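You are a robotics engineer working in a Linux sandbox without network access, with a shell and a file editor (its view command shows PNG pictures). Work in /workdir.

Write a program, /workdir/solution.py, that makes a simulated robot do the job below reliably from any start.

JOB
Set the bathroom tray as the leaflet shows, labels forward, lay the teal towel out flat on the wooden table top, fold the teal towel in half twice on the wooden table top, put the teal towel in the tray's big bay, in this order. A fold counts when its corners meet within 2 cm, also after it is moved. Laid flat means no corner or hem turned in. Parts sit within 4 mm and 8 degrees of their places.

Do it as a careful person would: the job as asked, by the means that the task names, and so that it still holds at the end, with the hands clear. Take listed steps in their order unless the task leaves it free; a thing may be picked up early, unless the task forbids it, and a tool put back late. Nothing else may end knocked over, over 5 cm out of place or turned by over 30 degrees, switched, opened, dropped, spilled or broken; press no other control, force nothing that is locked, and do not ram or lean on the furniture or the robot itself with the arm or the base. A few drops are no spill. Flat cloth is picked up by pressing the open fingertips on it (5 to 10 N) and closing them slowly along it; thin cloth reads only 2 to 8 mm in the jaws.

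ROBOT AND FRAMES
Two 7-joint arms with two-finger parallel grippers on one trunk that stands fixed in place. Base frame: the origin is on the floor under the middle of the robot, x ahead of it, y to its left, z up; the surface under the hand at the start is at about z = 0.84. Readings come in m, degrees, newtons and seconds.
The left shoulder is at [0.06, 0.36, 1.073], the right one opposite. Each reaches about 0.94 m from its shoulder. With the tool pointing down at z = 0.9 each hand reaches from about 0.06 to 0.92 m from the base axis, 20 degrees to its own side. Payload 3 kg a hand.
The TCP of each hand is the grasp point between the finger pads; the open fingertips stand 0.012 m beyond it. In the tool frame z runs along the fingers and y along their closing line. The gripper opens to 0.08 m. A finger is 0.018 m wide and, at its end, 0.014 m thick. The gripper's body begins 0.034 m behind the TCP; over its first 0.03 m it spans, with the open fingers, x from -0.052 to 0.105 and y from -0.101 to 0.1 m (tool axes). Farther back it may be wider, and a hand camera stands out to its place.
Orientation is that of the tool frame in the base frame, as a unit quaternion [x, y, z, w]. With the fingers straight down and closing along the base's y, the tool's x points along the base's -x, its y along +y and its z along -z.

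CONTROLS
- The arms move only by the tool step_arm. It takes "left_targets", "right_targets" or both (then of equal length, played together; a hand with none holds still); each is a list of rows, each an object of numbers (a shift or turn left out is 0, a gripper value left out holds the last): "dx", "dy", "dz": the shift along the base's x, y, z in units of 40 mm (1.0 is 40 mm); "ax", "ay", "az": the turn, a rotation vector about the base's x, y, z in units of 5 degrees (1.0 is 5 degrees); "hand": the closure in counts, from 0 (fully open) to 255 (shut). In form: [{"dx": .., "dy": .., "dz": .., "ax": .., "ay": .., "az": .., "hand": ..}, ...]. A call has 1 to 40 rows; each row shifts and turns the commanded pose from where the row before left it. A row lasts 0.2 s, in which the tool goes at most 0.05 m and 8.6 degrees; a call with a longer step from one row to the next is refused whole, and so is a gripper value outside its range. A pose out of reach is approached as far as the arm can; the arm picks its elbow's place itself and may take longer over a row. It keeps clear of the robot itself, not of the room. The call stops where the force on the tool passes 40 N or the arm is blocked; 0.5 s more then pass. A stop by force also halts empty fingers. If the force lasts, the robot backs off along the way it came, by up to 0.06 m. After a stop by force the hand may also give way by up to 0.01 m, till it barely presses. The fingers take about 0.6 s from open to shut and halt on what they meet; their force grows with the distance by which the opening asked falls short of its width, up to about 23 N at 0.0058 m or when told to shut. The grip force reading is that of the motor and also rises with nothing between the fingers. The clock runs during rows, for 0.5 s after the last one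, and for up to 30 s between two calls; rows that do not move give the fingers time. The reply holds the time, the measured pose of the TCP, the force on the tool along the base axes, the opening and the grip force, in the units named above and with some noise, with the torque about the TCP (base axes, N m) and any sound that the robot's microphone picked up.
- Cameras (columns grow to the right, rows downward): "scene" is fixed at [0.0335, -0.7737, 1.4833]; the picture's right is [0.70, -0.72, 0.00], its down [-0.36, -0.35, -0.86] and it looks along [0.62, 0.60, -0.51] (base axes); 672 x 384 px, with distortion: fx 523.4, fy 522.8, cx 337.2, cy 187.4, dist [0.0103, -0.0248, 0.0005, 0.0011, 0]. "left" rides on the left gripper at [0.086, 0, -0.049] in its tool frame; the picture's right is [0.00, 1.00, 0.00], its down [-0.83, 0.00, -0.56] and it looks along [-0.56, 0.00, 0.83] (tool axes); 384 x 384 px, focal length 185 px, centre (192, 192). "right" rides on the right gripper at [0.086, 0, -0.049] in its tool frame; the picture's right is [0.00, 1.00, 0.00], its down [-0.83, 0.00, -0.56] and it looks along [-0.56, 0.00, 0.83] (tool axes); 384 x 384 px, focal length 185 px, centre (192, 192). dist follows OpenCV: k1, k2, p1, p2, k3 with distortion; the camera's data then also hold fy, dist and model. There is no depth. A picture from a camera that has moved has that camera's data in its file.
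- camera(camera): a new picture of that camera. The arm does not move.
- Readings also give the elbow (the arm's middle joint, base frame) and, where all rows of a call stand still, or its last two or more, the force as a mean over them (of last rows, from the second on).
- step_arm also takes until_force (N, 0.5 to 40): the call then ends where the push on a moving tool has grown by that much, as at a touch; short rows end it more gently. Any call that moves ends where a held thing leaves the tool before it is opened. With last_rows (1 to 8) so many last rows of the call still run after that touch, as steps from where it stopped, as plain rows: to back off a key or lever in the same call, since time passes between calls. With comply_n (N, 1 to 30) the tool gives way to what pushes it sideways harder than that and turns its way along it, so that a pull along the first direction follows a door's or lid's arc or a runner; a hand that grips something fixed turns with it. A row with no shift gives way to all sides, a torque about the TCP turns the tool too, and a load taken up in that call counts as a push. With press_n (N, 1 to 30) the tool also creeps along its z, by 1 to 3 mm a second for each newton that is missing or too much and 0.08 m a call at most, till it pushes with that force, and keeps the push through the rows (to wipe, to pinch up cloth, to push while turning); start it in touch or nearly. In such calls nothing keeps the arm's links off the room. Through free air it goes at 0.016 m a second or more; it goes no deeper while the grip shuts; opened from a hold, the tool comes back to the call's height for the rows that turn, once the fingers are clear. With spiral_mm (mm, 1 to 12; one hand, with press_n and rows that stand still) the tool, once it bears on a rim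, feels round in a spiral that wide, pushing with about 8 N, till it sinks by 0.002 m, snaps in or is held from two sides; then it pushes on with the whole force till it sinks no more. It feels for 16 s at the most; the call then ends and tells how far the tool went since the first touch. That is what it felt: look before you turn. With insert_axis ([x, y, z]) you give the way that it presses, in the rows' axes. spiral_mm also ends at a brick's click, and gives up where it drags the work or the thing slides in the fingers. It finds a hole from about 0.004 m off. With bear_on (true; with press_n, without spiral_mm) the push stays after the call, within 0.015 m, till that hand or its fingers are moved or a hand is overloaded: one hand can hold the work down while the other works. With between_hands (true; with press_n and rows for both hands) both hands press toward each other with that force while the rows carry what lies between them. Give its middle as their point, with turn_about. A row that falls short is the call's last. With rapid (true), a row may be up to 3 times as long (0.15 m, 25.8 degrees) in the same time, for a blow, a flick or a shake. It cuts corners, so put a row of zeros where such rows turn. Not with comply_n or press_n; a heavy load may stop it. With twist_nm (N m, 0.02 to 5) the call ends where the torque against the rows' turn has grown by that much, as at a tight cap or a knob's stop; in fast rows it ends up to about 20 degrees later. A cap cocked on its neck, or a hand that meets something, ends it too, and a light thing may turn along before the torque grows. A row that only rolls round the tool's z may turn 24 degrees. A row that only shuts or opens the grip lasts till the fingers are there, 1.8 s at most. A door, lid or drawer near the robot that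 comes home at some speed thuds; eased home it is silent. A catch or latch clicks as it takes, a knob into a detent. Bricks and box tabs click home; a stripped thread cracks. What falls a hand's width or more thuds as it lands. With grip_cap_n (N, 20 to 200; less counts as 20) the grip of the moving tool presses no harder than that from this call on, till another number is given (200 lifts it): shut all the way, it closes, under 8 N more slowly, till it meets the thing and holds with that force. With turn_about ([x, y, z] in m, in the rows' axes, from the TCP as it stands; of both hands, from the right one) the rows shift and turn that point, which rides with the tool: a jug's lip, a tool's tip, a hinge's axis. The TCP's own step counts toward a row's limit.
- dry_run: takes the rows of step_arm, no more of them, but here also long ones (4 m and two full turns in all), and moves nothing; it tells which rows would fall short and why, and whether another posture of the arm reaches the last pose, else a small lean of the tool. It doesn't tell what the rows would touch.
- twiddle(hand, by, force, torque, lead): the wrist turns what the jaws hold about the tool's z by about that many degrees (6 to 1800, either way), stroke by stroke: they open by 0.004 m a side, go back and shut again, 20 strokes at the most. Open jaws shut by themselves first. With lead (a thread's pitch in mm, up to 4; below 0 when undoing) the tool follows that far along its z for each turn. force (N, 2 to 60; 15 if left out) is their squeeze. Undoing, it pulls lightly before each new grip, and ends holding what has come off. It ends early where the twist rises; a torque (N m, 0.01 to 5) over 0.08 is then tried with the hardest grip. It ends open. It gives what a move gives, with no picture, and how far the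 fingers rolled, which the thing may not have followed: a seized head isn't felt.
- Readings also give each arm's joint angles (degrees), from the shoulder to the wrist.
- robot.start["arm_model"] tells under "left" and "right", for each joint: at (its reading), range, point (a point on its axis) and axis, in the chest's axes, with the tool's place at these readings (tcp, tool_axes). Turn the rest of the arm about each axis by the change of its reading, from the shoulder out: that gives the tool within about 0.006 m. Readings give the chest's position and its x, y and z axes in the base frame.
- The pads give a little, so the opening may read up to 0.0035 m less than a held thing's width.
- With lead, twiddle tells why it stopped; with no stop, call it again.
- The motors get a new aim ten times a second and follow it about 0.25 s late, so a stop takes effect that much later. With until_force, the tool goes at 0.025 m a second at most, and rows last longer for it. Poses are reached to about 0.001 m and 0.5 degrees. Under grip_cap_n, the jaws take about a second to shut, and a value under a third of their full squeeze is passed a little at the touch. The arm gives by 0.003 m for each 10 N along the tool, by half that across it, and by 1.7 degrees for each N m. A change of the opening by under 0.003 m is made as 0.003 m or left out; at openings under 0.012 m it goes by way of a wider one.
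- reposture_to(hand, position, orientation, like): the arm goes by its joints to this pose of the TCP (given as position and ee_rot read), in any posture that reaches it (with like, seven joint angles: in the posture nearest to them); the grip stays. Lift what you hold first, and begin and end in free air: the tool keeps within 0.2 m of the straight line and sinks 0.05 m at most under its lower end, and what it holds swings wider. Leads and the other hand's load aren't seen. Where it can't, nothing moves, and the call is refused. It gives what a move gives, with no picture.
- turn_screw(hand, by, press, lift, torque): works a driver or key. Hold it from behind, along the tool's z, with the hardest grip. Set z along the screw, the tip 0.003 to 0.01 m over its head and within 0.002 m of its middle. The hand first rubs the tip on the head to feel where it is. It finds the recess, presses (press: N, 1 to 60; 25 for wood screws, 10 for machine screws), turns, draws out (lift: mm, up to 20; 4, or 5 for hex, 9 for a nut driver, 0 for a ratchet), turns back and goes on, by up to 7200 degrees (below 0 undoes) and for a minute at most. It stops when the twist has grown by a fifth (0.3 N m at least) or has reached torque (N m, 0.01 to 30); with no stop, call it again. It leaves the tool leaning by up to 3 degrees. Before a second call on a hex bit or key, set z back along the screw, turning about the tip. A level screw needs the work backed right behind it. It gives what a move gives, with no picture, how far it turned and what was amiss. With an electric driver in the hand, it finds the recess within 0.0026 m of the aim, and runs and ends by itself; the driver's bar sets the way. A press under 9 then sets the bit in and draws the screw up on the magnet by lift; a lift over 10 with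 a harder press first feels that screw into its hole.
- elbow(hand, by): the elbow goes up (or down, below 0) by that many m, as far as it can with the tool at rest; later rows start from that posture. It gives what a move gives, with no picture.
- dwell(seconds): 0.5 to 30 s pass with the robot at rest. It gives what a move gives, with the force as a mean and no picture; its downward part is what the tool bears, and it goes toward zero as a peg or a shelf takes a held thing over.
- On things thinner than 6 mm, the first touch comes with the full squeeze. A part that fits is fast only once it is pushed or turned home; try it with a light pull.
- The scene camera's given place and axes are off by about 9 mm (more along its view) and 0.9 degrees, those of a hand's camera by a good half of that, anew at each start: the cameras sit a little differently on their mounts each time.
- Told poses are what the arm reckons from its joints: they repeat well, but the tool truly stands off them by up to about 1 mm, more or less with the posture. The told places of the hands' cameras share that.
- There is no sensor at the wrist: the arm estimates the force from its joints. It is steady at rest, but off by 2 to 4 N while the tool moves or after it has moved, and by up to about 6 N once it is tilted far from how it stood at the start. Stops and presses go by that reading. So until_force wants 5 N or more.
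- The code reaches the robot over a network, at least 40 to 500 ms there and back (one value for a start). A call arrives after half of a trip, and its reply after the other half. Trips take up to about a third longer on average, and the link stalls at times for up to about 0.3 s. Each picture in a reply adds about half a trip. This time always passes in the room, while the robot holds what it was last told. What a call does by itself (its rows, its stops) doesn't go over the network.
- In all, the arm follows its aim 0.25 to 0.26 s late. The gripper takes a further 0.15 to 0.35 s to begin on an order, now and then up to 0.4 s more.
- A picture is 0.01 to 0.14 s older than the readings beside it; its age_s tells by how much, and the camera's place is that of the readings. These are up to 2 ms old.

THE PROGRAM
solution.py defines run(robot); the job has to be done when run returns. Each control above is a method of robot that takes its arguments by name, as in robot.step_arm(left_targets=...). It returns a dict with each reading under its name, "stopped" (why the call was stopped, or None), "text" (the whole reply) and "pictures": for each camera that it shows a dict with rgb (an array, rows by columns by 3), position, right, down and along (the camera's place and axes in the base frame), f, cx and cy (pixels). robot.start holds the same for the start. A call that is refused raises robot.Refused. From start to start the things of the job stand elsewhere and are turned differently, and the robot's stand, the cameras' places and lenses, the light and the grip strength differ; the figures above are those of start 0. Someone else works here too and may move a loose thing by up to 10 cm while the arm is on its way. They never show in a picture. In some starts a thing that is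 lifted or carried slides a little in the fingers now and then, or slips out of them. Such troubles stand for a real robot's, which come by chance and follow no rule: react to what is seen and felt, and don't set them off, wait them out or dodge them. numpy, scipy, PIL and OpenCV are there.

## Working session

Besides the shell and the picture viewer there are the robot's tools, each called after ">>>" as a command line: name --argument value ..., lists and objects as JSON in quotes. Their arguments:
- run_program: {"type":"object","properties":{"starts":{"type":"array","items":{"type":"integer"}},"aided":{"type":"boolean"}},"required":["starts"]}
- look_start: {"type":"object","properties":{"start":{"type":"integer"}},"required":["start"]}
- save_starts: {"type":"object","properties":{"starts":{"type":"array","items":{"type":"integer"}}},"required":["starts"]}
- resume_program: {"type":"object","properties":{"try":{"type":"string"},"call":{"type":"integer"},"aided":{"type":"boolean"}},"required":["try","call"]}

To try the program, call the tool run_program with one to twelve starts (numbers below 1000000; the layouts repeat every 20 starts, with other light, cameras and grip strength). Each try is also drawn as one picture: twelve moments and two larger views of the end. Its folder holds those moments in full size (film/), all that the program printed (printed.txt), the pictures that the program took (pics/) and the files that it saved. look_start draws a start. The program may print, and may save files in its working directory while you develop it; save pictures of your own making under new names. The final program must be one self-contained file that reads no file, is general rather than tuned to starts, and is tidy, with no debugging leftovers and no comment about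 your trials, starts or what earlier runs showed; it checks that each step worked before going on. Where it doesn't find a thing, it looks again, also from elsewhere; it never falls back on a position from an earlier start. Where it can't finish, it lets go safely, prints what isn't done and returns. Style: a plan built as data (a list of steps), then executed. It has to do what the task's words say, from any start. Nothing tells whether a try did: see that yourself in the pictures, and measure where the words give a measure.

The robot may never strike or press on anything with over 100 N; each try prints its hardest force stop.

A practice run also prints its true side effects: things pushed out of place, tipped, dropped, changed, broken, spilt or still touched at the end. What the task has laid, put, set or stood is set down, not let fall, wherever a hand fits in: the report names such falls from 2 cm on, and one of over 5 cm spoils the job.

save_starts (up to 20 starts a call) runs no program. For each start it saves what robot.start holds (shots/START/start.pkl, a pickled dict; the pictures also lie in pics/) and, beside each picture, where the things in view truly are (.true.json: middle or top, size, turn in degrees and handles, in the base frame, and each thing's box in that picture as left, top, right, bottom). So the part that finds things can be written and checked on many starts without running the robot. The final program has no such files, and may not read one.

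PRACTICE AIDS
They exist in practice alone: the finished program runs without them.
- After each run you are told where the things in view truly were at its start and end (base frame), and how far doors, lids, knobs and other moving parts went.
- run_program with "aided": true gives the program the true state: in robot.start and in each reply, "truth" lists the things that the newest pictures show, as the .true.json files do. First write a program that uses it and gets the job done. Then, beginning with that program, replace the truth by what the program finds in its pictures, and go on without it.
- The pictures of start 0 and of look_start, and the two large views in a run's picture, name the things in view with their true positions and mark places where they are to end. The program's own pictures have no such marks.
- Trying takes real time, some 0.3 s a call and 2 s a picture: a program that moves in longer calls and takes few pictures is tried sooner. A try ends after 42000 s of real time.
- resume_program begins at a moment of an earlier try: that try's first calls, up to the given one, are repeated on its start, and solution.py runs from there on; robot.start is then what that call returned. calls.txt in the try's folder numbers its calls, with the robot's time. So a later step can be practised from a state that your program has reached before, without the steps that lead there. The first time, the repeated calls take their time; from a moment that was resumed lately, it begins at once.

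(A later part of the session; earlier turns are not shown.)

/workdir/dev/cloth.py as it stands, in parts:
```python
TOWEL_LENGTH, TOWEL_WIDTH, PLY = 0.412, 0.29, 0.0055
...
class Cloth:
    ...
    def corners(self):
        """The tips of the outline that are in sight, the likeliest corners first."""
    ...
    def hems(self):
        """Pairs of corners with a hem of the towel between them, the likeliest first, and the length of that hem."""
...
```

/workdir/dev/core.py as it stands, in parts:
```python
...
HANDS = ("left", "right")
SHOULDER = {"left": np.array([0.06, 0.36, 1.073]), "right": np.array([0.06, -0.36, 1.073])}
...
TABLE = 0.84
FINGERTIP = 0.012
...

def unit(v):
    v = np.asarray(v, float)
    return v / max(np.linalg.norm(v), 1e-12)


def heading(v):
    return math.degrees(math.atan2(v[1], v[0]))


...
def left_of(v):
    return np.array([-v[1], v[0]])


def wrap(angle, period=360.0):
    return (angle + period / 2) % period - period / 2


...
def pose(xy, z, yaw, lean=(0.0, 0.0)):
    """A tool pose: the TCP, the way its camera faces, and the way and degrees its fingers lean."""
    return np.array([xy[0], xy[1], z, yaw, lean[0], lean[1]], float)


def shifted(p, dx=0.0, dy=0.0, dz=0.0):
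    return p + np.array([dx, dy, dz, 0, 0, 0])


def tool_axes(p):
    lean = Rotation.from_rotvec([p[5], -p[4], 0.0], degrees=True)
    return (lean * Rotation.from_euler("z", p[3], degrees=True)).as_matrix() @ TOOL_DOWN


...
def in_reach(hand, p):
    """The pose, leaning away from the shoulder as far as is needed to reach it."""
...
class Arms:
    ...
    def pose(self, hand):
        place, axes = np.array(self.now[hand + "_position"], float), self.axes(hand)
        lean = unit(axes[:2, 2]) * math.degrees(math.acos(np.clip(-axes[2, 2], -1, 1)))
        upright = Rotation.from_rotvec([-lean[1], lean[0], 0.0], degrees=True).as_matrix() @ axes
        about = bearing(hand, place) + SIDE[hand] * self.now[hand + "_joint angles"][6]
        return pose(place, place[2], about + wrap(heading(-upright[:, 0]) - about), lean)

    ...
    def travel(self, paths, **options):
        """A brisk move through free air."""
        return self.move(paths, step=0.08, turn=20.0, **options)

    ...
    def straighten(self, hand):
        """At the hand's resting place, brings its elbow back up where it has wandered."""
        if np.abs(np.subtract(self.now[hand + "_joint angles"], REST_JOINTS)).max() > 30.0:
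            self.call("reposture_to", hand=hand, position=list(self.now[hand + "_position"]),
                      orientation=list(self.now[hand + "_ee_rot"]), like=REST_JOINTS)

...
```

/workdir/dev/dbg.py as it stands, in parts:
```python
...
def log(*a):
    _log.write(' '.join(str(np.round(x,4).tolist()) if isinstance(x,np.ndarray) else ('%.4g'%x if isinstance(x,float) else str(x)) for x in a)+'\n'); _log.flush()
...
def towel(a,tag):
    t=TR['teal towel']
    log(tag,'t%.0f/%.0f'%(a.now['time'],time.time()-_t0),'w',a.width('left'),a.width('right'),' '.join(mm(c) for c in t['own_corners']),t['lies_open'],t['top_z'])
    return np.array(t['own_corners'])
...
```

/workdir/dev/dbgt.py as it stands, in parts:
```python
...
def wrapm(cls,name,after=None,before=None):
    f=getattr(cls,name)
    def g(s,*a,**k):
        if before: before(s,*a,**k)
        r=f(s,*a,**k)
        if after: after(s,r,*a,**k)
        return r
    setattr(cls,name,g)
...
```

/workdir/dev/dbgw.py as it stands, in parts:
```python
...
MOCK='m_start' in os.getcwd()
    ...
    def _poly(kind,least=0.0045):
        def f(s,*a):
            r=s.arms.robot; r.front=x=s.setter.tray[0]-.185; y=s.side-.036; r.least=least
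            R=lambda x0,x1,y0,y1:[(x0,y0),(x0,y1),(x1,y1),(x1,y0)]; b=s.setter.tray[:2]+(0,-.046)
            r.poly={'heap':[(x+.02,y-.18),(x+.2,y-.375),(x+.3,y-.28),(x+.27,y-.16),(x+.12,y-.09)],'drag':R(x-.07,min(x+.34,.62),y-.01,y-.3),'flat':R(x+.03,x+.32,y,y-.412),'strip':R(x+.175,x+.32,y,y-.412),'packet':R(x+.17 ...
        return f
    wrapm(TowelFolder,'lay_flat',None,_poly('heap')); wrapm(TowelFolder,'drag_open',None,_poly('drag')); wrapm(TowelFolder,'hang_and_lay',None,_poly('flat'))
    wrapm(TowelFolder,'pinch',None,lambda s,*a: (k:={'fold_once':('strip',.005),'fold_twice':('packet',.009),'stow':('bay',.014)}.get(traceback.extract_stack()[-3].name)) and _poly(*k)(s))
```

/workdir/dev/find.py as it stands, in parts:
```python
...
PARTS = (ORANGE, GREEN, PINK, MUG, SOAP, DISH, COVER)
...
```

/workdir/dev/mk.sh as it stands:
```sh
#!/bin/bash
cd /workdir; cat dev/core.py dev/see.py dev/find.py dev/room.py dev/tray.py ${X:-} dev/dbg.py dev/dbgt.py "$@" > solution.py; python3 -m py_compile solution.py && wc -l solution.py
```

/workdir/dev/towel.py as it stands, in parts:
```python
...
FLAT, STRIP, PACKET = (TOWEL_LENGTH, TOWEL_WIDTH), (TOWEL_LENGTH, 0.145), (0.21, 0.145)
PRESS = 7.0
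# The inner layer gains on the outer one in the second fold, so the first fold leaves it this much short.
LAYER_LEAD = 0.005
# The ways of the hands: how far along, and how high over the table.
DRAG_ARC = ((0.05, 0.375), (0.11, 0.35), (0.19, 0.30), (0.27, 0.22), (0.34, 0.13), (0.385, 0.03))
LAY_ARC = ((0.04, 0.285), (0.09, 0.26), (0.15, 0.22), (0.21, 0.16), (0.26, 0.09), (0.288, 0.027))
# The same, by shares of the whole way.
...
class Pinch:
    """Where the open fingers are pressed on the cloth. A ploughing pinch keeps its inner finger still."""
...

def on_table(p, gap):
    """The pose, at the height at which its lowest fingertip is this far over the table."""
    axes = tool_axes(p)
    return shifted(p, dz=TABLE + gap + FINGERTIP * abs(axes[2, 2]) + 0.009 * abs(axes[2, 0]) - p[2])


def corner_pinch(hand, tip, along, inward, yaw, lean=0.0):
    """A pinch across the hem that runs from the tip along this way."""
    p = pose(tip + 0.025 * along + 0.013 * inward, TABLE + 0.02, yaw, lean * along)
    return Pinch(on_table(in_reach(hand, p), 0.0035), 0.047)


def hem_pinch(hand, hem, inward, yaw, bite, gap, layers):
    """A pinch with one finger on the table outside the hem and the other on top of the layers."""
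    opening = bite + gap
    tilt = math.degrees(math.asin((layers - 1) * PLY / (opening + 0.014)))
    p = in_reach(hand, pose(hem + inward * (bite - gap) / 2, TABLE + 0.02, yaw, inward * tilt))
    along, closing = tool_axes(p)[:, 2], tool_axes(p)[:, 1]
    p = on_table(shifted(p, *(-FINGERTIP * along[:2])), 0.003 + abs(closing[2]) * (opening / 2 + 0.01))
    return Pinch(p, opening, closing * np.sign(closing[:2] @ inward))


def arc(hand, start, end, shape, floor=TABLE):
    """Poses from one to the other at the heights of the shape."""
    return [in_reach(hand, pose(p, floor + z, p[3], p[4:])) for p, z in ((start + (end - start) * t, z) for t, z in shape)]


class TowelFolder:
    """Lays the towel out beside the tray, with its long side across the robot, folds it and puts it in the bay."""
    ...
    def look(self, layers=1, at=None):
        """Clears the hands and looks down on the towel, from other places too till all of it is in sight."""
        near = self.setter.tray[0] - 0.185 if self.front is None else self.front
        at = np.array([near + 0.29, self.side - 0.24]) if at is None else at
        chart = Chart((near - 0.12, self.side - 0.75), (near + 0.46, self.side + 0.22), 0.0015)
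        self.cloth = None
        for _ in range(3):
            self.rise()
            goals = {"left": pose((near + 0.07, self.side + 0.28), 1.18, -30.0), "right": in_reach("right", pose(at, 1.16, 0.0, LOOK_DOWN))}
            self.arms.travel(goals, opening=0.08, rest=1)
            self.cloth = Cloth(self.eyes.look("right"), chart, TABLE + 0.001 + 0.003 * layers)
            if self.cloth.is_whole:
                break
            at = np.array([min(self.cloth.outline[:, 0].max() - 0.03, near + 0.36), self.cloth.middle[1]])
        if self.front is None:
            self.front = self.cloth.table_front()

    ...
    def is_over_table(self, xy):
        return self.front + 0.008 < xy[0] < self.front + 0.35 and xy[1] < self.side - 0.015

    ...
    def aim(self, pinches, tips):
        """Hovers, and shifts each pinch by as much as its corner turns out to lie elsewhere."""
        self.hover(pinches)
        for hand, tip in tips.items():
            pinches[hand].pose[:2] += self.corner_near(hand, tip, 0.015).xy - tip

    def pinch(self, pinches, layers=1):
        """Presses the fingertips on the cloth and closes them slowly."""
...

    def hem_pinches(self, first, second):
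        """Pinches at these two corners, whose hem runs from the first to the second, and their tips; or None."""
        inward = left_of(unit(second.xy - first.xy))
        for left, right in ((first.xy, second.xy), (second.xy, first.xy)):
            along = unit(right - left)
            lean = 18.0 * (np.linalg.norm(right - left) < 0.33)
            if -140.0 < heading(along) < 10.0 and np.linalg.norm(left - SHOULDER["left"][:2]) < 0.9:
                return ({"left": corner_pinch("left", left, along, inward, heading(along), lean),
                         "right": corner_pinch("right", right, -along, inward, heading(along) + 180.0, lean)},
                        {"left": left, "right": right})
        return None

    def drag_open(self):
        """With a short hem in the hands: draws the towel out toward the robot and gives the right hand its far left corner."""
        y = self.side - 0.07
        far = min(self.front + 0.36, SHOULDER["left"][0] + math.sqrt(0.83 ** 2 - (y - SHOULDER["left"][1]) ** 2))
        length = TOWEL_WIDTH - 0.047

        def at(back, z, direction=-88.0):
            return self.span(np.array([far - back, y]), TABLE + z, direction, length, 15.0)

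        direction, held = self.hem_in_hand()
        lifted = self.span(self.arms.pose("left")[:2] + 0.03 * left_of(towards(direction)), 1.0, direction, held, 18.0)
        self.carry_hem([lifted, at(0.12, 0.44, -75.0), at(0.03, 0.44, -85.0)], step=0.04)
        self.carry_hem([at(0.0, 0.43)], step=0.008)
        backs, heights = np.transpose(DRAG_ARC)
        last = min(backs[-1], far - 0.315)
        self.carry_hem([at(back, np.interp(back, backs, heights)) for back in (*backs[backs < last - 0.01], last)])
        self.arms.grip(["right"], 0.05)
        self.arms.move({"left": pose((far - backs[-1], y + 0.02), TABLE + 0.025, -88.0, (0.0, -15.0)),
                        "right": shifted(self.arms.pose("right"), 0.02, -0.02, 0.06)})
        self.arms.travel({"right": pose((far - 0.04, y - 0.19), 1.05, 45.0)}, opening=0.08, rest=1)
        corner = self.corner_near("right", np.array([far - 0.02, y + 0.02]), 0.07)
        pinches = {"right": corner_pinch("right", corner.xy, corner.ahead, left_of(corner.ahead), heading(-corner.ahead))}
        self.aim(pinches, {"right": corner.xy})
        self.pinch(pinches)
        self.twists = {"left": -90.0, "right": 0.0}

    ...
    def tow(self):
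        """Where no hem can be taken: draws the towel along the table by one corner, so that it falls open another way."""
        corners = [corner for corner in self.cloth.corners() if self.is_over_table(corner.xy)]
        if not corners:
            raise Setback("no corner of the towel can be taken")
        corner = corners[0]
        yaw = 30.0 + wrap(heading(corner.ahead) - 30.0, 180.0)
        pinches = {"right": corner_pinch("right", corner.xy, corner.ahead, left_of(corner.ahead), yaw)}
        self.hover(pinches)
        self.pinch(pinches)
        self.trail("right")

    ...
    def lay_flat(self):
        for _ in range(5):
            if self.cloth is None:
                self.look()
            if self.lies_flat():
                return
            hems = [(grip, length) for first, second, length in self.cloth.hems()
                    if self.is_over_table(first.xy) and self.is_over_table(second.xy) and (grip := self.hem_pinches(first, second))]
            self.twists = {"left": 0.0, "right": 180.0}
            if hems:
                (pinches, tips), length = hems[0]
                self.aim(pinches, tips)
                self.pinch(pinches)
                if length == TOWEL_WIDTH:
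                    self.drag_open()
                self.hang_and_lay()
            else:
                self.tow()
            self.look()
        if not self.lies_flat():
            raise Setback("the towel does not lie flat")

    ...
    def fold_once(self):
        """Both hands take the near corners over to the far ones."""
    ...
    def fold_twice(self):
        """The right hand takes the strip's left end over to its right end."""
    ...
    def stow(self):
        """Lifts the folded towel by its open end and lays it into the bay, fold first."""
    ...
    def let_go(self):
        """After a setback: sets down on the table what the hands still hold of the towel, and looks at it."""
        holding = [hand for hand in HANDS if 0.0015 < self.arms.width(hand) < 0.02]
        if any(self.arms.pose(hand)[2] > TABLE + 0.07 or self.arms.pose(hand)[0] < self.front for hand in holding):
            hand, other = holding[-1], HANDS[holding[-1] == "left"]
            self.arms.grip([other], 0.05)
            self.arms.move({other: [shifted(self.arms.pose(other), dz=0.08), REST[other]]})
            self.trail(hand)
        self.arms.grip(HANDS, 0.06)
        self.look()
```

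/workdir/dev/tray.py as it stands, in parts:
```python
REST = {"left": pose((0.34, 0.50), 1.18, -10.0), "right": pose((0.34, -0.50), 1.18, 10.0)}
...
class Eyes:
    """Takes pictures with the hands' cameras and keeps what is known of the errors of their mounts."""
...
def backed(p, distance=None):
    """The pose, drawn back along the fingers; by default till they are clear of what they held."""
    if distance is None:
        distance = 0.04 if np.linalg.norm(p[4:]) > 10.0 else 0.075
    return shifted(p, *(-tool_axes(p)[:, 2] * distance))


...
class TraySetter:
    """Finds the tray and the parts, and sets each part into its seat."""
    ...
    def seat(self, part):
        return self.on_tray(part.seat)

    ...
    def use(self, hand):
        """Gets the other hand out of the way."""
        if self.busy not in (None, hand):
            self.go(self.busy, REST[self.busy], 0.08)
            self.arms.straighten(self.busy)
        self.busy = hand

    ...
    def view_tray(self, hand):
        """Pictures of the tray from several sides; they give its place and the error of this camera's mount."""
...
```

```bash
cd /workdir; python3 - <<'E'
import re
s=open('dev/towel.py').read()
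a=s.index('def corner_pinch'); b=s.index('def hem_pinch')
s=s[:a]+'''def corner_pinch(hand, corner, sense, yaw, lean=0.0):
    """A pinch across the hem that runs ahead of the corner (sense 1) or behind it (-1), at about this yaw."""
    along = corner.ahead if sense > 0 else corner.behind
    narrow = np.clip(corner.ahead @ corner.behind, 0.0, 0.5)
    xy = corner.xy + (0.025 + 0.02 * narrow) * along + 0.013 * sense * left_of(along)
    p = pose(xy, TABLE + 0.02, yaw + wrap(heading(along) - yaw, 180.0), lean * along)
    for _ in range(25):
        if np.linalg.norm((backed(in_reach(hand, p), 0.207)[:3] - SHOULDER[other_than(hand)])[:2]) < SHOULDER_ROOM:
            p[4:] -= along * np.sign(along[0])
    return Pinch(on_table(in_reach(hand, p), 0.0035), 0.047)


'''+s[b:]
s=s.replace('''PRESS = 7.0
''','''PRESS = 7.0
SHOULDER_ROOM = 0.28
''')
s=s.replace('LAY_ARC = ((0.04, 0.285), (0.09, 0.26), (0.15, 0.22), (0.21, 0.16), (0.26, 0.09), (0.288, 0.027))','LAY_ARC = ((0.01, 0.285), (0.055, 0.262), (0.125, 0.225), (0.195, 0.165), (0.25, 0.09), (0.28, 0.027))')
a=s.index('    def hem_pinches'); b=s.index('    def drag_open')
s=s[:a]+'''    def hem_pinches(self, first, second, length):
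        """Pinches at these two corners, whose hem runs from the first to the second, and their tips; or None.

        The left hand always pinches across the long hem, which it is to hold to the end."""
        short = length == TOWEL_WIDTH
        for left, right, sense in ((first, second, 1), (second, first, -1)):
            direction = heading(right.xy - left.xy)
            if -140.0 < direction < 10.0 and np.linalg.norm(left.xy - SHOULDER["left"][:2]) < 0.9:
                return ({"left": corner_pinch("left", left, -sense if short else sense, direction + 90.0 * short) if self.V2 else corner_pinch("left", left, sense, direction, 18.0 * short),
                         "right": corner_pinch("right", right, -sense, direction + 180.0, 18.0 * short)},
                        {"left": left.xy, "right": right.xy})
        return None

'''+s[b:]
s=s.replace('length = TOWEL_WIDTH - 0.047','length = TOWEL_WIDTH - (0.065 if self.V2 else 0.057)')
s=s.replace('TABLE + 0.025, -88.0, (0.0, -15.0))','TABLE + 0.025, self.arms.pose("left")[3], (0.0, -15.0))')
s=s.replace('corner_pinch("right", corner.xy, corner.ahead, left_of(corner.ahead), heading(-corner.ahead))','corner_pinch("right", corner, 1, 0.0)')
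s=s.replace('self.twists = {"left": -90.0, "right": 0.0}','self.twists = {"left": 0.0 if self.V2 else -90.0, "right": 0.0}')
s=s.replace('''        yaw = 30.0 + wrap(heading(corner.ahead) - 30.0, 180.0)
        pinches = {"right": corner_pinch("right", corner.xy, corner.ahead, left_of(corner.ahead), yaw)}''','''        pinches = {"right": corner_pinch("right", corner, 1, 30.0)}''')
s=s.replace('self.hem_pinches(first, second))]','self.hem_pinches(first, second, length))]')
s=s.replace('''            self.twists = {"left": 0.0, "right": 180.0}
            if hems:
                (pinches, tips), length = hems[0]
''','''            if hems:
                (pinches, tips), length = hems[0]
                self.twists = {"left": 90.0 * (length == TOWEL_WIDTH and self.V2), "right": 180.0}
''')
s=s.replace('goals = {"left": pose((near + 0.07, self.side + 0.28), 1.18, -30.0), "right"','goals = {"left": REST["left"], "right"')
s=s.replace('hand, other = holding[-1], HANDS[holding[-1] == "left"]','hand, other = holding[-1], other_than(holding[-1])')
open('dev/towel.py','w').write(s)
c=open('dev/core.py').read()
c=c.replace('def unit(v):','''def other_than(hand):
    return HANDS[hand == "left"]


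def unit(v):''')
open('dev/core.py','w').write(c)
E
cat > dev/e18.py <<'E'
@guarded
def run(a):
    E=Eyes(a); T=TraySetter(a,E); W=TowelFolder(a,E,T); a.travel(REST); T.busy='right'; W.V2=START>=100
    c=TR['teal towel']['centre']; T.tray=T.first_tray=np.r_[c[0]-.006,c[1]+.397,TABLE,0]
    if not MOCK: T.view_tray('right'); T.view_tray('left'); T.use('right')
    W.lay_flat(); W.fold_once(); W.fold_twice()
    if MOCK: W.stow(); W.tow(); W.let_go()
    log('END')
E
cat >> dev/dbgw.py <<'E'
wrapm(TowelFolder,'pinch',None,lambda s,P,*a: log('  pinch',*[np.round(p.pose*[1e3,1e3,1e3,1,1,1]).astype(int) for p in P.values()]))
E
sed -i "s/extract_stack()\[-3\].name)) and _poly/extract_stack()[-4].name)) and _poly/" dev/dbgw.py
X="dev/cloth.py dev/towel.py" dev/mk.sh dev/dbgw.py dev/e18.py && python3 dev/mock.py 116; cut -c1-200 /tmp/m_start116/log.txt;  python3 dev/mock.py 15
```

```text
1804 solution.py
mock ok, sim time 87
 p1 look t2 (541 -348 843) (467 -422 843) (289 -402 843) (469 -599 843) 0.35
    quad (292 -406) (471 -599) (570 -506) (389 -317) sides (264 136 262 132) bow 60 area 434 True front 0.270 side -0.190
  p2 corner left (-1 0) flaw 0.2 true(2 -4)
  p3 corner right (0 -1) flaw 0.3 true(1 -2)
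  pinch [318, -398, 857, 43, -6, -5] [462, -574, 858, 135, -13, 13]
  held 0.0045 0.0045 pinch t8
DRAG_OPEN
  held 0.0045 0.0045 carry t12
  held 0.0045 0.0045 carry t13
  held 0.0045 0.0045 carry t17
  p4 corner right (17 4) flaw 0.3 true(68 112)
  p5 corner right (0 -1) flaw 0.2 true(68 112)
  pinch [584, -249, 855, 0, 0, 0]
  held 0.0045 pinch t24
HANG_AND_LAY
  held 0.0045 0.0045 carry t29
  stretch False 0.38
  held 0.0045 0.0045 carry t35
 p6 look t40 (541 -348 843) (467 -422 843) (289 -402 843) (469 -599 843) 0.35
    quad (300 -227) (300 -637) (590 -637) (589 -227) sides (409 289 409 289) bow 1 area 1186 True front 0.270 side -0.190
FOLD_ONCE
  p7 corner left (1 1) flaw 0.1 true(12 176)
  p8 corner right (1 0) flaw 0.2 true(-168 -38)
  pinch [314, -248, 855, -90, 0, 0] [314, -615, 855, 90, 0, 0]
  held 0.005 0.005 pinch t47
  held 0.005 0.005 carry t50
 p9 look t55 (541 -348 843) (467 -422 843) (289 -402 843) (469 -599 843) 0.35
    quad (447 -229) (447 -635) (589 -635) (589 -229) sides (407 142 406 142) bow 1 area 579 True front 0.270 side -0.190
FOLD_TWICE
  p10 corner right (0 2) flaw 0.2 true(49 121)
  pinch [540, -244, 859, 0, 0, -6]
  held 0.009 pinch t61
  held 0.009 carry t65
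 p11 look t68 (541 -348 843) (467 -422 843) (289 -402 843) (469 -599 843) 0.35
    quad (449 -428) (449 -632) (588 -632) (588 -428) sides (204 139 204 139) bow 1 area 285 True front 0.270 side -0.190
STOW
  p12 corner right (2 -5) flaw 0.1 true(121 -38)
  pinch [548, -611, 864, 0, 0, 11]
  held 0.014 pinch t73
  held 0.014 carry t74
  held 0.014 carry t80
  held 0.014 carry t83
 p13 look t87 (541 -348 843) (467 -422 843) (289 -402 843) (469 -599 843) 0.35
    quad (354 -17) (354 -155) (555 -155) (555 -17) sides (138 201 138 201) bow 1 area 277 True front 0.270 side -0.190
SETBACK the towel does not lie folded in the bay ['g:1755', 'stow:1682'] [0.34, 0.5, 1.18, -10.0, -0.0, -0.0] [0.505, -0.116, 1.16, -0.0, -34.0, 0.0]
mock ok, sim time 88
```

>>> run_program --starts '[116,100,22,107]' --aided true

```text
start 116: the program ran to its end; ended at 57 s after 35 calls; force stops 1, the hardest at 54 N; side effects: bath shampoo is still touched; teal towel is still touched; picture: runs/027_start116/film.png
truly, at the start (base frame, m): shampoo refill middle [0.54, -0.145, 0.894], turned -60.0 degrees; shower gel refill middle [0.521, -0.028, 0.894], turned 88.0 degrees; body lotion refill middle [0.54, -0.088, 0.894], turned -70.0 degrees; tooth mug middle [0.45, -0.04, 0.887], turned -90.0 degrees; china soap dish middle [0.455, -0.132, 0.856], turned -10.0 degrees; lemon soap middle [0.367, -0.055, 0.856], turned -102.0 degrees; mug cover middle [0.365, -0.14, 0.854], turned -90.0 degrees; teal towel middle [0.461, -0.437, 0.86], its own corners [[0.541, -0.348, 0.843], [0.467, -0.422, 0.843], [0.289, -0.402, 0.843], [0.469, -0.599, 0.843]], 35% lying open; wooden table top top [0.695, -0.45, 0.84], turned -90.0 degrees; tray's big bay top [0.455,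 -0.086, 0.846], turned -90.0 degrees; small cream tub middle [0.422, 0.451, 0.902], turned -90.0 degrees; yellow t-shirt middle [0.418, 0.257, 0.89], its own corners (two of the hem, then the upper outer ends) [[0.41, 0.337, 0.858], [0.421, 0.265, 0.857], [0.32, 0.208, 0.857], [0.494, 0.312, 0.857]], the middle of its top edge [0.394, 0.17, 0.864], 20% lying open; small blue tub middle [0.409, 0.261, 0.894], turned -90.0 degrees; face towel middle [0.72, 0.23, 1.039], its own corners [[0.852, 0.164, 1.037], [0.851, 0.169, 1.042], [0.59, 0.17, 1.043], [0.591, 0.166, 1.037]], 52% lying open; laundry scale pan middle [0.72, 0.23, 1.035], slid to 0.0003 (shut 0.0, open 0.03); laundry scale middle [0.716, 0.23, 0.915], turned -90.0 degrees
truly, at the end (base frame, m): shampoo refill middle [0.54, -0.147, 0.894], turned -59.0 degrees; body lotion refill middle [0.54, -0.088, 0.894], turned -70.0 degrees; china soap dish middle [0.455, -0.132, 0.856], turned -10.0 degrees; lemon soap middle [0.367, -0.055, 0.856], turned -102.0 degrees; mug cover middle [0.365, -0.14, 0.854], turned -90.0 degrees; teal towel middle [0.41, -0.346, 0.847], its own corners [[0.606, -0.505, 0.843], [0.577, -0.209, 0.843], [0.202, -0.241, 0.859], [0.238, -0.37, 0.826]], 76% lying open; wooden table top top [0.695, -0.45, 0.84], turned -90.0 degrees; tray's big bay top [0.455, -0.086, 0.846], turned -90.0 degrees; press stud middle [0.73, -0.18, 0.842], turned 90.0 degrees; press stud middle [0.73, -0.145, 0.842], turned 90.0 degrees; press stud middle [0.73, -0.11, 0.842], turned 90.0 degrees; press stud middle [0.73, -0.075, 0.842], turned 90.0 degrees; wooden bathroom tray middle [0.455, -0.04, 0.855], turned -90.0 degrees; sponge middle [0.88, -0.3, 0.856]; stud press ram middle [0.855, -0.09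, 0.986], slid to -0.0 (shut 0.0, open 0.046); stud press lever middle [0.806, -0.09, 1.162], turned to -0.0 degrees (shut 0.0, open 38.0)
truly, parts that move: laundry scale pan slides from 0 (shut) to 30 (open) mm: 0.3 at the start, 0.3 to 0.3 on the way, 0.3 at the end; stud press lever turns from 0 (shut) to 38 (open) degrees: -0 at the start, -0 to -0 on the way, -0 at the end; stud press ram slides from 0 (shut) to 46 (open) mm: -0 at the start, -0 to -0 on the way, -0 at the end; spray bottle trigger turns from 0 (shut) to 20 (open) degrees: -0 at the start, -0 to -0 on the way, -0 at the end

start 100: the program ran to its end; ended at 64 s after 35 calls; force stops 1, the hardest at 57 N; side effects: teal towel is still touched; picture: runs/027_start100/film.png
truly, at the start (base frame, m): shampoo refill middle [0.64, 0.005, 0.894], turned -60.0 degrees; shower gel refill middle [0.64, 0.12, 0.894], turned -125.0 degrees; body lotion refill middle [0.64, 0.062, 0.894], turned -70.0 degrees; tooth mug middle [0.55, 0.11, 0.887], turned -90.0 degrees; china soap dish middle [0.555, 0.018, 0.856], turned -10.0 degrees; lemon soap middle [0.467, 0.095, 0.856], turned -102.0 degrees; mug cover middle [0.465, 0.01, 0.854], turned -90.0 degrees; teal towel middle [0.561, -0.287, 0.86], its own corners [[0.641, -0.198, 0.843], [0.567, -0.272, 0.843], [0.389, -0.252, 0.843], [0.569, -0.449, 0.843]], 35% lying open; wooden table top top [0.795, -0.3, 0.84], turned -90.0 degrees; tray's big bay top [0.555, 0.064, 0.846], turned -90.0 degrees; wooden bathroom tray middle [0.555, 0.11, 0.855], turned -90.0 degrees; stud press lever middle [0.906, 0.06, 1.162], turned to -0.0 degrees (shut 0.0, open 38.0); face towel middle [0.82, 0.38, 1.039], its own corners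 [[0.952, 0.313, 1.037], [0.951, 0.318, 1.042], [0.69, 0.32, 1.043], [0.691, 0.316, 1.037]], 52% lying open; laundry scale pan middle [0.82, 0.38, 1.035], slid to 0.0003 (shut 0.0, open 0.03); yellow t-shirt middle [0.518, 0.407, 0.89], its own corners (two of the hem, then the upper outer ends) [[0.51, 0.487, 0.858], [0.521, 0.415, 0.857], [0.42, 0.358, 0.857], [0.594, 0.462, 0.857]], the middle of its top edge [0.494, 0.319, 0.864], 20% lying open; small blue tub middle [0.509, 0.411, 0.894], turned -90.0 degrees
truly, at the end (base frame, m): shampoo refill middle [0.64, 0.005, 0.894], turned -60.0 degrees; shower gel refill middle [0.64, 0.12, 0.894], turned -125.0 degrees; body lotion refill middle [0.64, 0.062, 0.894], turned -70.0 degrees; china soap dish middle [0.555, 0.018, 0.856], turned -10.0 degrees; mug cover middle [0.465, 0.01, 0.854], turned -90.0 degrees; teal towel middle [0.518, -0.21, 0.842], its own corners [[0.735, -0.344, 0.843], [0.696, -0.05, 0.844], [0.32, -0.085, 0.855], [0.356, -0.349, 0.794]], 91% lying open; wooden table top top [0.795, -0.3, 0.84], turned -90.0 degrees; press stud middle [0.83, -0.03, 0.842], turned 90.0 degrees; press stud middle [0.83, 0.005, 0.842], turned 90.0 degrees; press stud middle [0.83, 0.04, 0.842], turned 90.0 degrees; wooden bathroom tray middle [0.555, 0.11, 0.855], turned -90.0 degrees; stud press ram middle [0.955, 0.06, 0.986], slid to -0.0 (shut 0.0, open 0.046); sponge middle [0.98, -0.15, 0.856]; stud press lever middle [0.906, 0.06, 1.162], turned to -0.0 degrees (shut 0.0, open 38.0); bathroom tray leaflet middle [0.895, -0.425, 0.973], turned -90.0 degrees; spray bottle middle [1.1, -0.13, 0.975], turned 90.0 degrees
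truly, parts that move: stud press lever turns from 0 (shut) to 38 (open) degrees: -0 at the start, -0 to -0 on the way, -0 at the end; laundry scale pan slides from 0 (shut) to 30 (open) mm: 0.3 at the start, 0.3 to 0.3 on the way, 0.3 at the end; stud press ram slides from 0 (shut) to 46 (open) mm: -0 at the start, -0 to -0 on the way, -0 at the end; spray bottle trigger turns from 0 (shut) to 20 (open) degrees: -0 at the start, -0 to -0 on the way, -0 at the end

start 22: the program ran to its end; ended at 81 s after 39 calls; force stops 1, the hardest at 40 N; side effects: teal towel is still touched; picture: runs/027_start22/film.png
truly, at the start (base frame, m): shampoo refill middle [0.54, -0.095, 0.894], turned -60.0 degrees; shower gel refill middle [0.54, 0.02, 0.894], turned -125.0 degrees; body lotion refill middle [0.54, -0.038, 0.894], turned -70.0 degrees; tooth mug middle [0.466, 0.023, 0.887], turned -28.0 degrees; china soap dish middle [0.455, -0.082, 0.856], turned -10.0 degrees; lemon soap middle [0.367, -0.005, 0.856], turned -102.0 degrees; mug cover middle [0.365, -0.09, 0.854], turned -90.0 degrees; teal towel middle [0.461, -0.387, 0.86], its own corners [[0.541, -0.298, 0.843], [0.467, -0.372, 0.843], [0.289, -0.352, 0.843], [0.469, -0.549, 0.843]], 35% lying open; wooden table top top [0.695, -0.4, 0.84], turned -90.0 degrees; tray's big bay top [0.455, -0.036, 0.846], turned -90.0 degrees; stud press lever middle [0.806, -0.04, 1.162], turned to -0.0 degrees (shut 0.0, open 38.0); wooden bathroom tray middle [0.455, 0.01, 0.855], turned -90.0 degrees; stud press ram middle [0.855, -0.04, 0.986], slid to -0.0 (shut 0.0, open 0.046); face towel middle [0.72, 0.28, 1.039], its own corners [[0.852, 0.214, 1.037], [0.851, 0.219, 1.042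], [0.59, 0.22, 1.043], [0.591, 0.216, 1.037]], 52% lying open; laundry scale pan middle [0.72, 0.28, 1.035], slid to 0.0003 (shut 0.0, open 0.03); press stud middle [0.73, -0.025, 0.842], turned 90.0 degrees
truly, at the end (base frame, m): shampoo refill middle [0.541, -0.086, 0.894], turned -58.0 degrees; shower gel refill middle [0.54, 0.02, 0.894], turned -125.0 degrees; body lotion refill middle [0.54, -0.038, 0.894], turned -70.0 degrees; tooth mug middle [0.466, 0.023, 0.887], turned -28.0 degrees; china soap dish middle [0.455, -0.082, 0.856], turned -10.0 degrees; lemon soap middle [0.367, -0.005, 0.856], turned -102.0 degrees; mug cover middle [0.365, -0.09, 0.854], turned -90.0 degrees; teal towel middle [0.445, -0.374, 0.847], its own corners [[0.296, -0.577, 0.843], [0.551, -0.579, 0.87], [0.584, -0.194, 0.869], [0.314, -0.161, 0.843]], 92% lying open; tray's big bay top [0.455, -0.036, 0.846], turned -90.0 degrees; film sleeve middle [0.6, -0.7, 0.84], its own corners [[0.66, -0.78, 0.84], [0.66, -0.62, 0.84], [0.54, -0.62, 0.84], [0.54, -0.78, 0.84]], 100% lying open; bathroom tray leaflet middle [0.795, -0.525, 0.973], turned -90.0 degrees; wooden bathroom tray middle [0.455, 0.01, 0.855], turned -90.0 degrees; long beige tray middle [0.43, -0.577, 0.575], turned -90.0 degrees; stud press ram middle [0.855, -0.04, 0.986], slid to -0.0 (shut 0.0, open 0.046); laundry card middle [0.58, -0.96, 0.84], turned -90.0 degrees; stud press lever middle [0.806, -0.04, 1.162], turned to -0.0 degrees (shut 0.0, open 38.0)
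truly, parts that move: stud press lever turns from 0 (shut) to 38 (open) degrees: -0 at the start, -0 to -0 on the way, -0 at the end; stud press ram slides from 0 (shut) to 46 (open) mm: -0 at the start, -0 to -0 on the way, -0 at the end; laundry scale pan slides from 0 (shut) to 30 (open) mm: 0.3 at the start, 0.3 to 0.3 on the way, 0.3 at the end; spray bottle trigger turns from 0 (shut) to 20 (open) degrees: -0 at the start, -0 to -0 on the way, -0 at the end

start 107: the program ran to its end; ended at 36 s after 24 calls; force stops 1, the hardest at 40 N; side effects: none; picture: runs/027_start107/film.png
truly, at the start (base frame, m): shampoo refill middle [0.629, -0.134, 0.894], turned -60.0 degrees; shower gel refill middle [0.645, -0.051, 0.894], turned 66.0 degrees; body lotion refill middle [0.516, -0.208, 0.888], turned -154.0 degrees; tooth mug middle [0.55, -0.04, 0.887], turned -90.0 degrees; china soap dish middle [0.555, -0.132, 0.856], turned -10.0 degrees; lemon soap middle [0.467, -0.055, 0.856], turned -102.0 degrees; mug cover middle [0.465, -0.14, 0.854], turned -90.0 degrees; teal towel middle [0.561, -0.437, 0.86], its own corners [[0.641, -0.348, 0.843], [0.567, -0.422, 0.843], [0.389, -0.402, 0.843], [0.569, -0.599, 0.843]], 35% lying open; wooden table top top [0.795, -0.45, 0.84], turned -90.0 degrees; tray's big bay top [0.555, -0.086, 0.846], turned -90.0 degrees; wooden bathroom tray middle [0.555, -0.04, 0.855], turned -90.0 degrees; yellow t-shirt middle [0.518, 0.257, 0.89], its own corners (two of the hem, then the upper outer ends) [[0.51, 0.337, 0.858], [0.521, 0.266, 0.857], [0.42, 0.208, 0.857], [0.594, 0.312, 0.857]], the middle of its top edge [0.494, 0.17, 0.864], 20% lying open; stud press lever middle [0.906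, -0.09, 1.162], turned to -0.0 degrees (shut 0.0, open 38.0); face towel middle [0.82, 0.23, 1.039], its own corners [[0.952, 0.164, 1.037], [0.951, 0.169, 1.042], [0.69, 0.17, 1.043], [0.691, 0.166, 1.037]], 52% lying open; laundry scale pan middle [0.82, 0.23, 1.035], slid to 0.0003 (shut 0.0, open 0.03); small blue tub middle [0.509, 0.261, 0.894], turned -90.0 degrees
truly, at the end (base frame, m): shampoo refill middle [0.629, -0.134, 0.894], turned -60.0 degrees; shower gel refill middle [0.645, -0.051, 0.894], turned 66.0 degrees; body lotion refill middle [0.516, -0.208, 0.888], turned -154.0 degrees; tooth mug middle [0.55, -0.04, 0.887], turned -90.0 degrees; mug cover middle [0.465, -0.14, 0.854], turned -90.0 degrees; teal towel middle [0.561, -0.437, 0.86], its own corners [[0.641, -0.348, 0.843], [0.567, -0.422, 0.843], [0.389, -0.402, 0.843], [0.57, -0.599, 0.843]], 35% lying open; wooden table top top [0.795, -0.45, 0.84], turned -90.0 degrees; film sleeve middle [0.7, -0.75, 0.84], its own corners [[0.76, -0.83, 0.84], [0.76, -0.67, 0.84], [0.64, -0.67, 0.84], [0.64, -0.83, 0.84]], 100% lying open; bathroom tray leaflet middle [0.895, -0.575, 0.973], turned -90.0 degrees; wooden bathroom tray middle [0.555, -0.04, 0.855], turned -90.0 degrees
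truly, parts that move: stud press lever turns from 0 (shut) to 38 (open) degrees: -0 at the start, -0 to -0 on the way, -0 at the end; laundry scale pan slides from 0 (shut) to 30 (open) mm: 0.3 at the start, 0.3 to 0.3 on the way, 0.3 at the end
```

```bash
cd /workdir; cat > dev/lg.sh <<'E'
#!/bin/bash
# lg.sh run [width] : logs without tray lines
for d in /workdir/runs/0$1_*; do echo "== ${d##*/}"; grep -vE "JOINTS|^tray |straighten" $d/log.txt | sed -E "s/ 84[23]\)/)/g; s/front .*//; s/; the commanded pose is now the measured one//" | cut -c1-${2:-230}; done
E
chmod +x dev/lg.sh; dev/lg.sh 27 330; python3 -c "
import cv2,numpy as np,glob
cv2.imwrite('v/a.png',np.vstack([np.hstack([cv2.imread(glob.glob('runs/027_start%d/s*_fail.png'%s)[0]) for s in r]) for r in ((116,100),(22,107))]))"
```

```text
== 027_start100
 p8 look t30 (641 -198) (567 -272) (389 -252) (569 -449) 0.35
    quad (386 -250) (502 -421) (670 -295) (650 -179) sides (207 210 118 273) bow 58 area 417 True 
  p9 corner left (1 1) flaw 1.5 true(-1 3)
  p10 corner right (3 0) flaw 0.5 true(0 -1)
  pinch [418, -264, 855, -4, 0, 0] [556, -425, 858, 147, -15, 10]
  held 0.007 0.007 pinch t43
DRAG_OPEN
  held 0.0067 0.0064 carry t47
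  held 0.0067 0.0064 carry t49
  held 0.0064 0.0064 carry t54
  p11 corner right (-17 45) flaw 0.8 true(-1 5)
  p12 corner right (2 -6) flaw 0.7 true(0 -1)
  pinch [673, -66, 855, 6, 0, 0]
   NOTE ['stopped in row 3 (right hand): the force on the tool passed its limit at 57 N (the readings are from after the stop)'] w 0.0064 0.047
SETBACK stopped in row 3 (right hand): the force on the tool passed its limit at 57 N (the readings are from after the stop) ['lay_flat:1616', 'g:1755', 'drag_open:1560', 'g:1755', 'pinch:1486', 'move:165', 'play:182'] [0.347, -0.0898, 0.8649, 1.9656, -0.2014, -15.0639] [0.6787, -0.0601, 0.9016, 6.0798, 0.1124, 4.3671]
== 027_start107
 p8 look t29 (641 -348) (567 -422) (389 -402) (569 -599) 0.35
    quad (389 -400) (505 -570) (672 -444) (653 -329) sides (207 209 116 274) bow 58 area 412 True 
  p9 corner left (-3 -1) flaw 1.9 true(-3 2)
  p10 corner right (1 -3) flaw 0.5 true(1 -2)
  pinch [417, -416, 856, -6, 8, -18] [556, -576, 858, 148, -15, 10]
   NOTE ['stopped in row 3 (left hand): the force on the tool passed its limit at 40 N (the readings are from after the stop)'] w 0.047 0.047
SETBACK stopped in row 3 (left hand): the force on the tool passed its limit at 40 N (the readings are from after the stop) ['lay_flat:1614', 'g:1755', 'pinch:1486', 'move:165', 'play:182'] [0.417, -0.4158, 0.8634, -6.6372, 8.654, -17.927] [0.5556, -0.5765, 0.8627, 148.1252, -15.6221, 9.8477]
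== 027_start116
 p8 look t24 (541 -348) (467 -422) (289 -402) (469 -599) 0.35
    quad (289 -399) (405 -570) (569 -446) (554 -328) sides (206 206 119 274) bow 61 area 400 True 
  p9 corner left (-1 0) flaw 2.0 true(-1 4)
  p10 corner right (2 -2) flaw 0.7 true(0 0)
  pinch [318, -416, 856, -9, -6, -11] [455, -575, 858, 147, -15, 10]
  held 0.0059 0.0059 pinch t38
DRAG_OPEN
  held 0.0059 0.0056 carry t43
  held 0.0059 0.0056 carry t44
  held 0.0059 0.0056 carry t48
  p11 corner right (-17 38) flaw 1.0 true(-3 7)
  p12 corner right (3 -7) flaw 0.8 true(0 -1)
  pinch [555, -228, 855, 13, 0, 0]
   NOTE ['stopped in row 3 (right hand): the force on the tool passed its limit at 54 N (the readings are from after the stop)'] w 0.0059 0.0469
SETBACK stopped in row 3 (right hand): the force on the tool passed its limit at 54 N (the readings are from after the stop) ['lay_flat:1616', 'g:1755', 'drag_open:1560', 'g:1755', 'pinch:1486', 'move:165', 'play:182'] [0.2263, -0.2406, 0.8651, 2.0812, 0.2714, -14.9419] [0.5597, -0.2234, 0.9026, 14.3638, 0.2237, 3.7234]
== 027_start22
 p8 look t26 (541 -298) (467 -372) (289 -352) (469 -549) 0.35
    quad (289 -352) (404 -520) (570 -396) (553 -280) sides (203 207 117 273) bow 58 area 402 True 
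  p9 corner left (-2 1) flaw 1.3 true(-1 2)
  p10 corner right (1 -2) flaw 0.5 true(1 -1)
  pinch [308, -378, 856, -76, 0, 3] [455, -526, 858, 148, -15, 10]
  held 0.0046 0.0054 pinch t40
DRAG_OPEN
  held 0.0043 0.0051 carry t44
  held 0.0042 0.0051 carry t47
  held 0.0042 0.0051 carry t51
  p11 corner right (-11 10) flaw 0.6 true(1 0)
  p12 corner right (3 -2) flaw 0.6 true(4 -2)
  pinch [582, -198, 855, 5, 0, 0]
  held 0.0066 pinch t68
HANG_AND_LAY
  held 0.0043 0.0058 carry t73
  stretch True 0.3689
   NOTE ['stopped in row 18 (left hand): the force on the tool passed its limit at 40 N (the readings are from after the stop)'] w 0.0043 0.0054
SETBACK stopped in row 18 (left hand): the force on the tool passed its limit at 40 N (the readings are from after the stop) ['lay_flat:1617', 'g:1755', 'hang_and_lay:1578', 'carry_hem:1515', 'carry:1503', 'move:165', 'play:182'] [0.5536, -0.1992, 0.8772, -179.7708, -0.5748, 0.9156] [0.5538, -0.5621, 0.8752, -89.6758, -0.4867, 0
```

View /workdir/v/a.png

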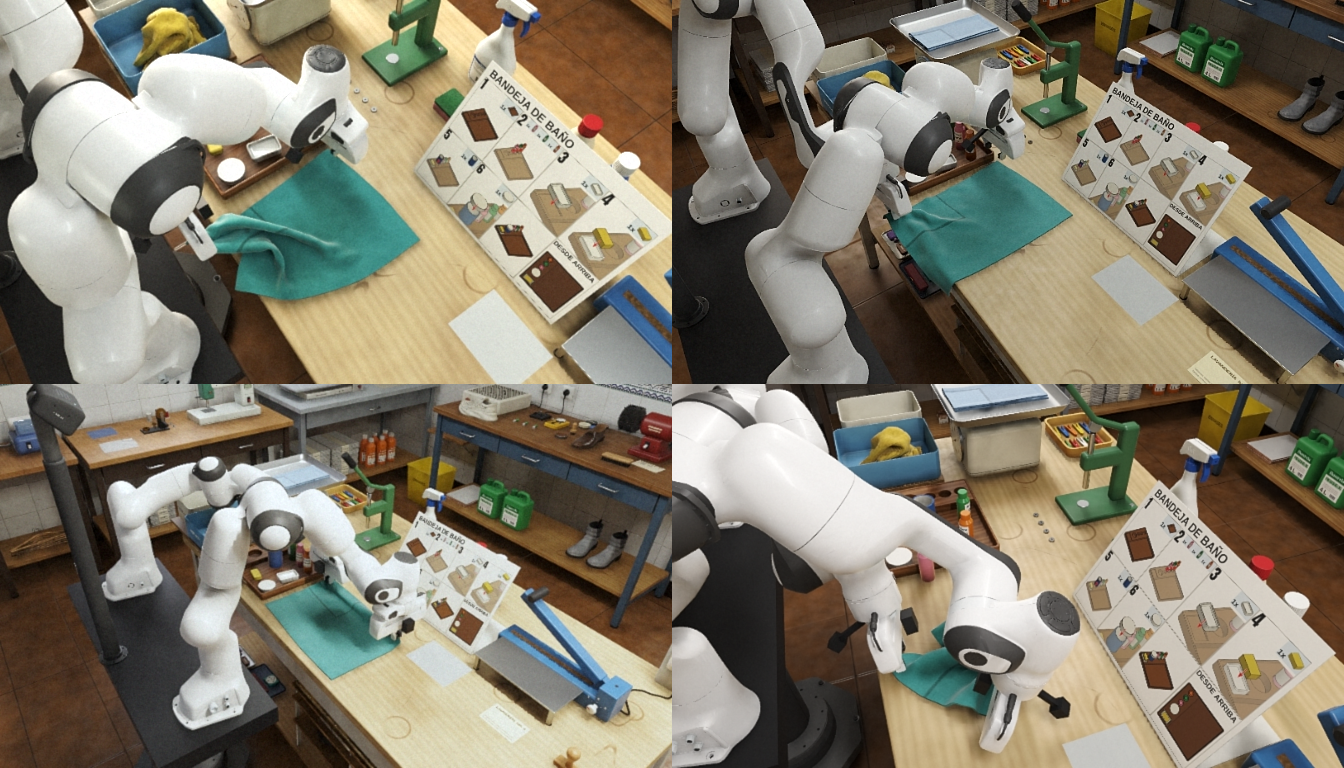

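```bash
cd /workdir; python3 - <<'E'
s=open('dev/towel.py').read()
a=s.index('def on_table'); b=s.index('def arc(')
s=s[:a]+'''def on_table(p, opening):
    """The pose at which the open fingertips stand about this place, the lower one just over the table."""
    across, closing, along = tool_axes(p).T
    depth = FINGERTIP * abs(along[2]) + 0.009 * abs(across[2]) + (opening / 2 + 0.01) * abs(closing[2])
    return shifted(p, *(-FINGERTIP * along[:2]), TABLE + 0.0032 + depth - p[2])


def corner_pinch(hand, corner, sense, yaw, lean=0.0):
    """A pinch across the hem that runs ahead of the corner (sense 1) or behind it (-1), at about this yaw."""
    along = corner.ahead if sense > 0 else corner.behind
    narrow = np.clip(corner.ahead @ corner.behind, 0.0, 0.5)
    xy = corner.xy + (0.026 + 0.02 * narrow) * along + 0.013 * sense * left_of(along)
    p = pose(xy, TABLE + 0.02, yaw + wrap(heading(along) - yaw, 180.0), lean * along)
    for _ in range(12):
        if np.linalg.norm((backed(in_reach(hand, p), 0.207)[:3] - SHOULDER[other_than(hand)])[:2]) < SHOULDER_ROOM:
            p[4:] -= along * np.sign(along[0])
    return Pinch(on_table(in_reach(hand, p), 0.047), 0.047)


def hem_pinch(hand, hem, inward, yaw, bite, gap, layers):
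    """A pinch with one finger on the table outside the hem and the other on top of the layers."""
    opening = bite + gap
    tilt = math.degrees(math.asin((layers - 1) * PLY / (opening + 0.014)))
    p = on_table(in_reach(hand, pose(hem + inward * (bite - gap) / 2, TABLE + 0.02, yaw, inward * tilt)), opening)
    closing = tool_axes(p)[:, 1]
    return Pinch(p, opening, closing * np.sign(closing[:2] @ inward))


'''+s[b:]
a=s.index('    def hem_pinches'); b=s.index('    def drag_open')
s=s[:a]+'''    def take_hem(self, left, right, sense, short):
        """Pinches these two corners. The left hand pinches across the long hem, which it holds to the end, if it can do so upright."""
        direction = heading(right.xy - left.xy)
        self.twists = {"left": 90.0 * short, "right": 180.0}
        pinches = {"left": corner_pinch("left", left, -sense if short else sense, direction + self.twists["left"]),
                   "right": corner_pinch("right", right, -sense, direction + 180.0, 18.0 * short)}
        if short and (abs(tool_axes(pinches["left"].pose)[2, 1]) > 0.23 or not self.V2):
            pinches["left"], self.twists["left"] = corner_pinch("left", left, sense, direction, 18.0), 0.0
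        self.aim(pinches, {"left": left.xy, "right": right.xy})
        self.pinch(pinches)

    def hems_in_reach(self):
        """The hems that the hands can take: their left and right corner, the way round the outline and whether they are short."""
        for first, second, length in self.cloth.hems():
            for left, right, sense in ((first, second, 1), (second, first, -1)):
                if (self.is_over_table(left.xy) and self.is_over_table(right.xy) and -140.0 < heading(right.xy - left.xy) < 10.0
                        and np.linalg.norm(left.xy - SHOULDER["left"][:2]) < 0.9):
                    yield left, right, sense, length == TOWEL_WIDTH

'''+s[b:]
s=s.replace('''        y = self.side - 0.07
''','''        gathered = 0.022 * (self.twists["left"] != 0.0)
        y = self.side - 0.07 - gathered
''')
s=s.replace('length = TOWEL_WIDTH - (0.065 if self.V2 else 0.057)','length = TOWEL_WIDTH - 0.057 - gathered / 3')
s=s.replace('np.array([far - 0.02, y + 0.02]), 0.07)','np.array([far - 0.03, y + 0.03 + gathered]), 0.07)')
s=s.replace('self.twists = {"left": 0.0 if self.V2 else -90.0, "right": 0.0}','self.twists = {"left": self.twists["left"] - 90.0, "right": 0.0}')
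a=s.index('            hems = [(grip'); b=s.index('                    self.drag_open()')
s=s[:a]+'''            hem = next(self.hems_in_reach(), None)
            if hem:
                self.take_hem(*hem)
                if hem[-1]:
'''+s[b:]
open('dev/towel.py','w').write(s)
E
cat > dev/e20.py <<'E'
import re,glob
def restore(a,run='023'):
    E=Eyes(a); T=TraySetter(a,E); W=TowelFolder(a,E,T); T.busy='left'
    L=[l for l in open('/workdir/runs/%s_start%d/log.txt'%(run,START)) if l.startswith('tray ')]
    for l in L:
        h=l.split()[1]; t,m=[np.array(eval(x)) for x in re.findall(r'\[[^\]]*\]',l)]; E.mounts[h]=m; T.tray=T.first_tray=t
    T.places={p:T.seat(p) for p in PARTS}
    return E,T,W
@guarded
def run(a):
    E,T,W=restore(a); W.V2=True; T.use('right'); a.straighten('right')
    W.lay_flat(); W.fold_once(); W.fold_twice(); W.stow()
    log('END')
E
X="dev/cloth.py dev/towel.py" dev/mk.sh dev/dbgw.py dev/e20.py && python3 dev/mock.py 300; tail -3 /tmp/m_start300/log.txt | cut -c1-200; for s in 300 401 406 408 313 416 418; do tail -n1 runs/023_start$s/calls.txt; done
```

```text
1812 solution.py
mock ok, sim time 22
  held 0.0045 0.0045 carry t13
  held 0.0045 0.0045 carry t18
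SETBACK the towel's corner is not where it should be ['g:1758', 'lay_flat:1619', 'g:1758', 'g:1758', 'drag_open:1564', 'g:1758', 'corner_near:1443'] [0.3414, -0.1117, 0.865, 2.0, 0.0, -15.0] [0.6864, 
189 360.4 s camera
183 285.3 s camera
177 294.3 s camera
177 277.8 s camera
183 308.7 s camera
351 499.4 s camera
217 344.3 s camera
```

```bash
cd /workdir; sed -i "s/min(x+.34,.62)/min(x+.34,.62 if x<.3 else .7)/" dev/dbgw.py; X="dev/cloth.py dev/towel.py" dev/mk.sh dev/dbgw.py dev/e20.py && python3 dev/mock.py 300; tail -2 /tmp/m_start300/log.txt | cut -c1-200
```

```text
1812 solution.py
mock ok, sim time 68
    quad (546 -280) (546 -485) (686 -480) (686 -280) sides (205 140 200 139) bow 3 area 282 True front 0.366 side -0.040
SETBACK the corners do not meet after the second fold ['g:1758', 'fold_twice:1663'] [0.34, 0.5, 1.18, -10.0, 0.0, 0.0] [0.6564, -0.2797, 1.16, 0.0, -31.0268, 0.4001]
```

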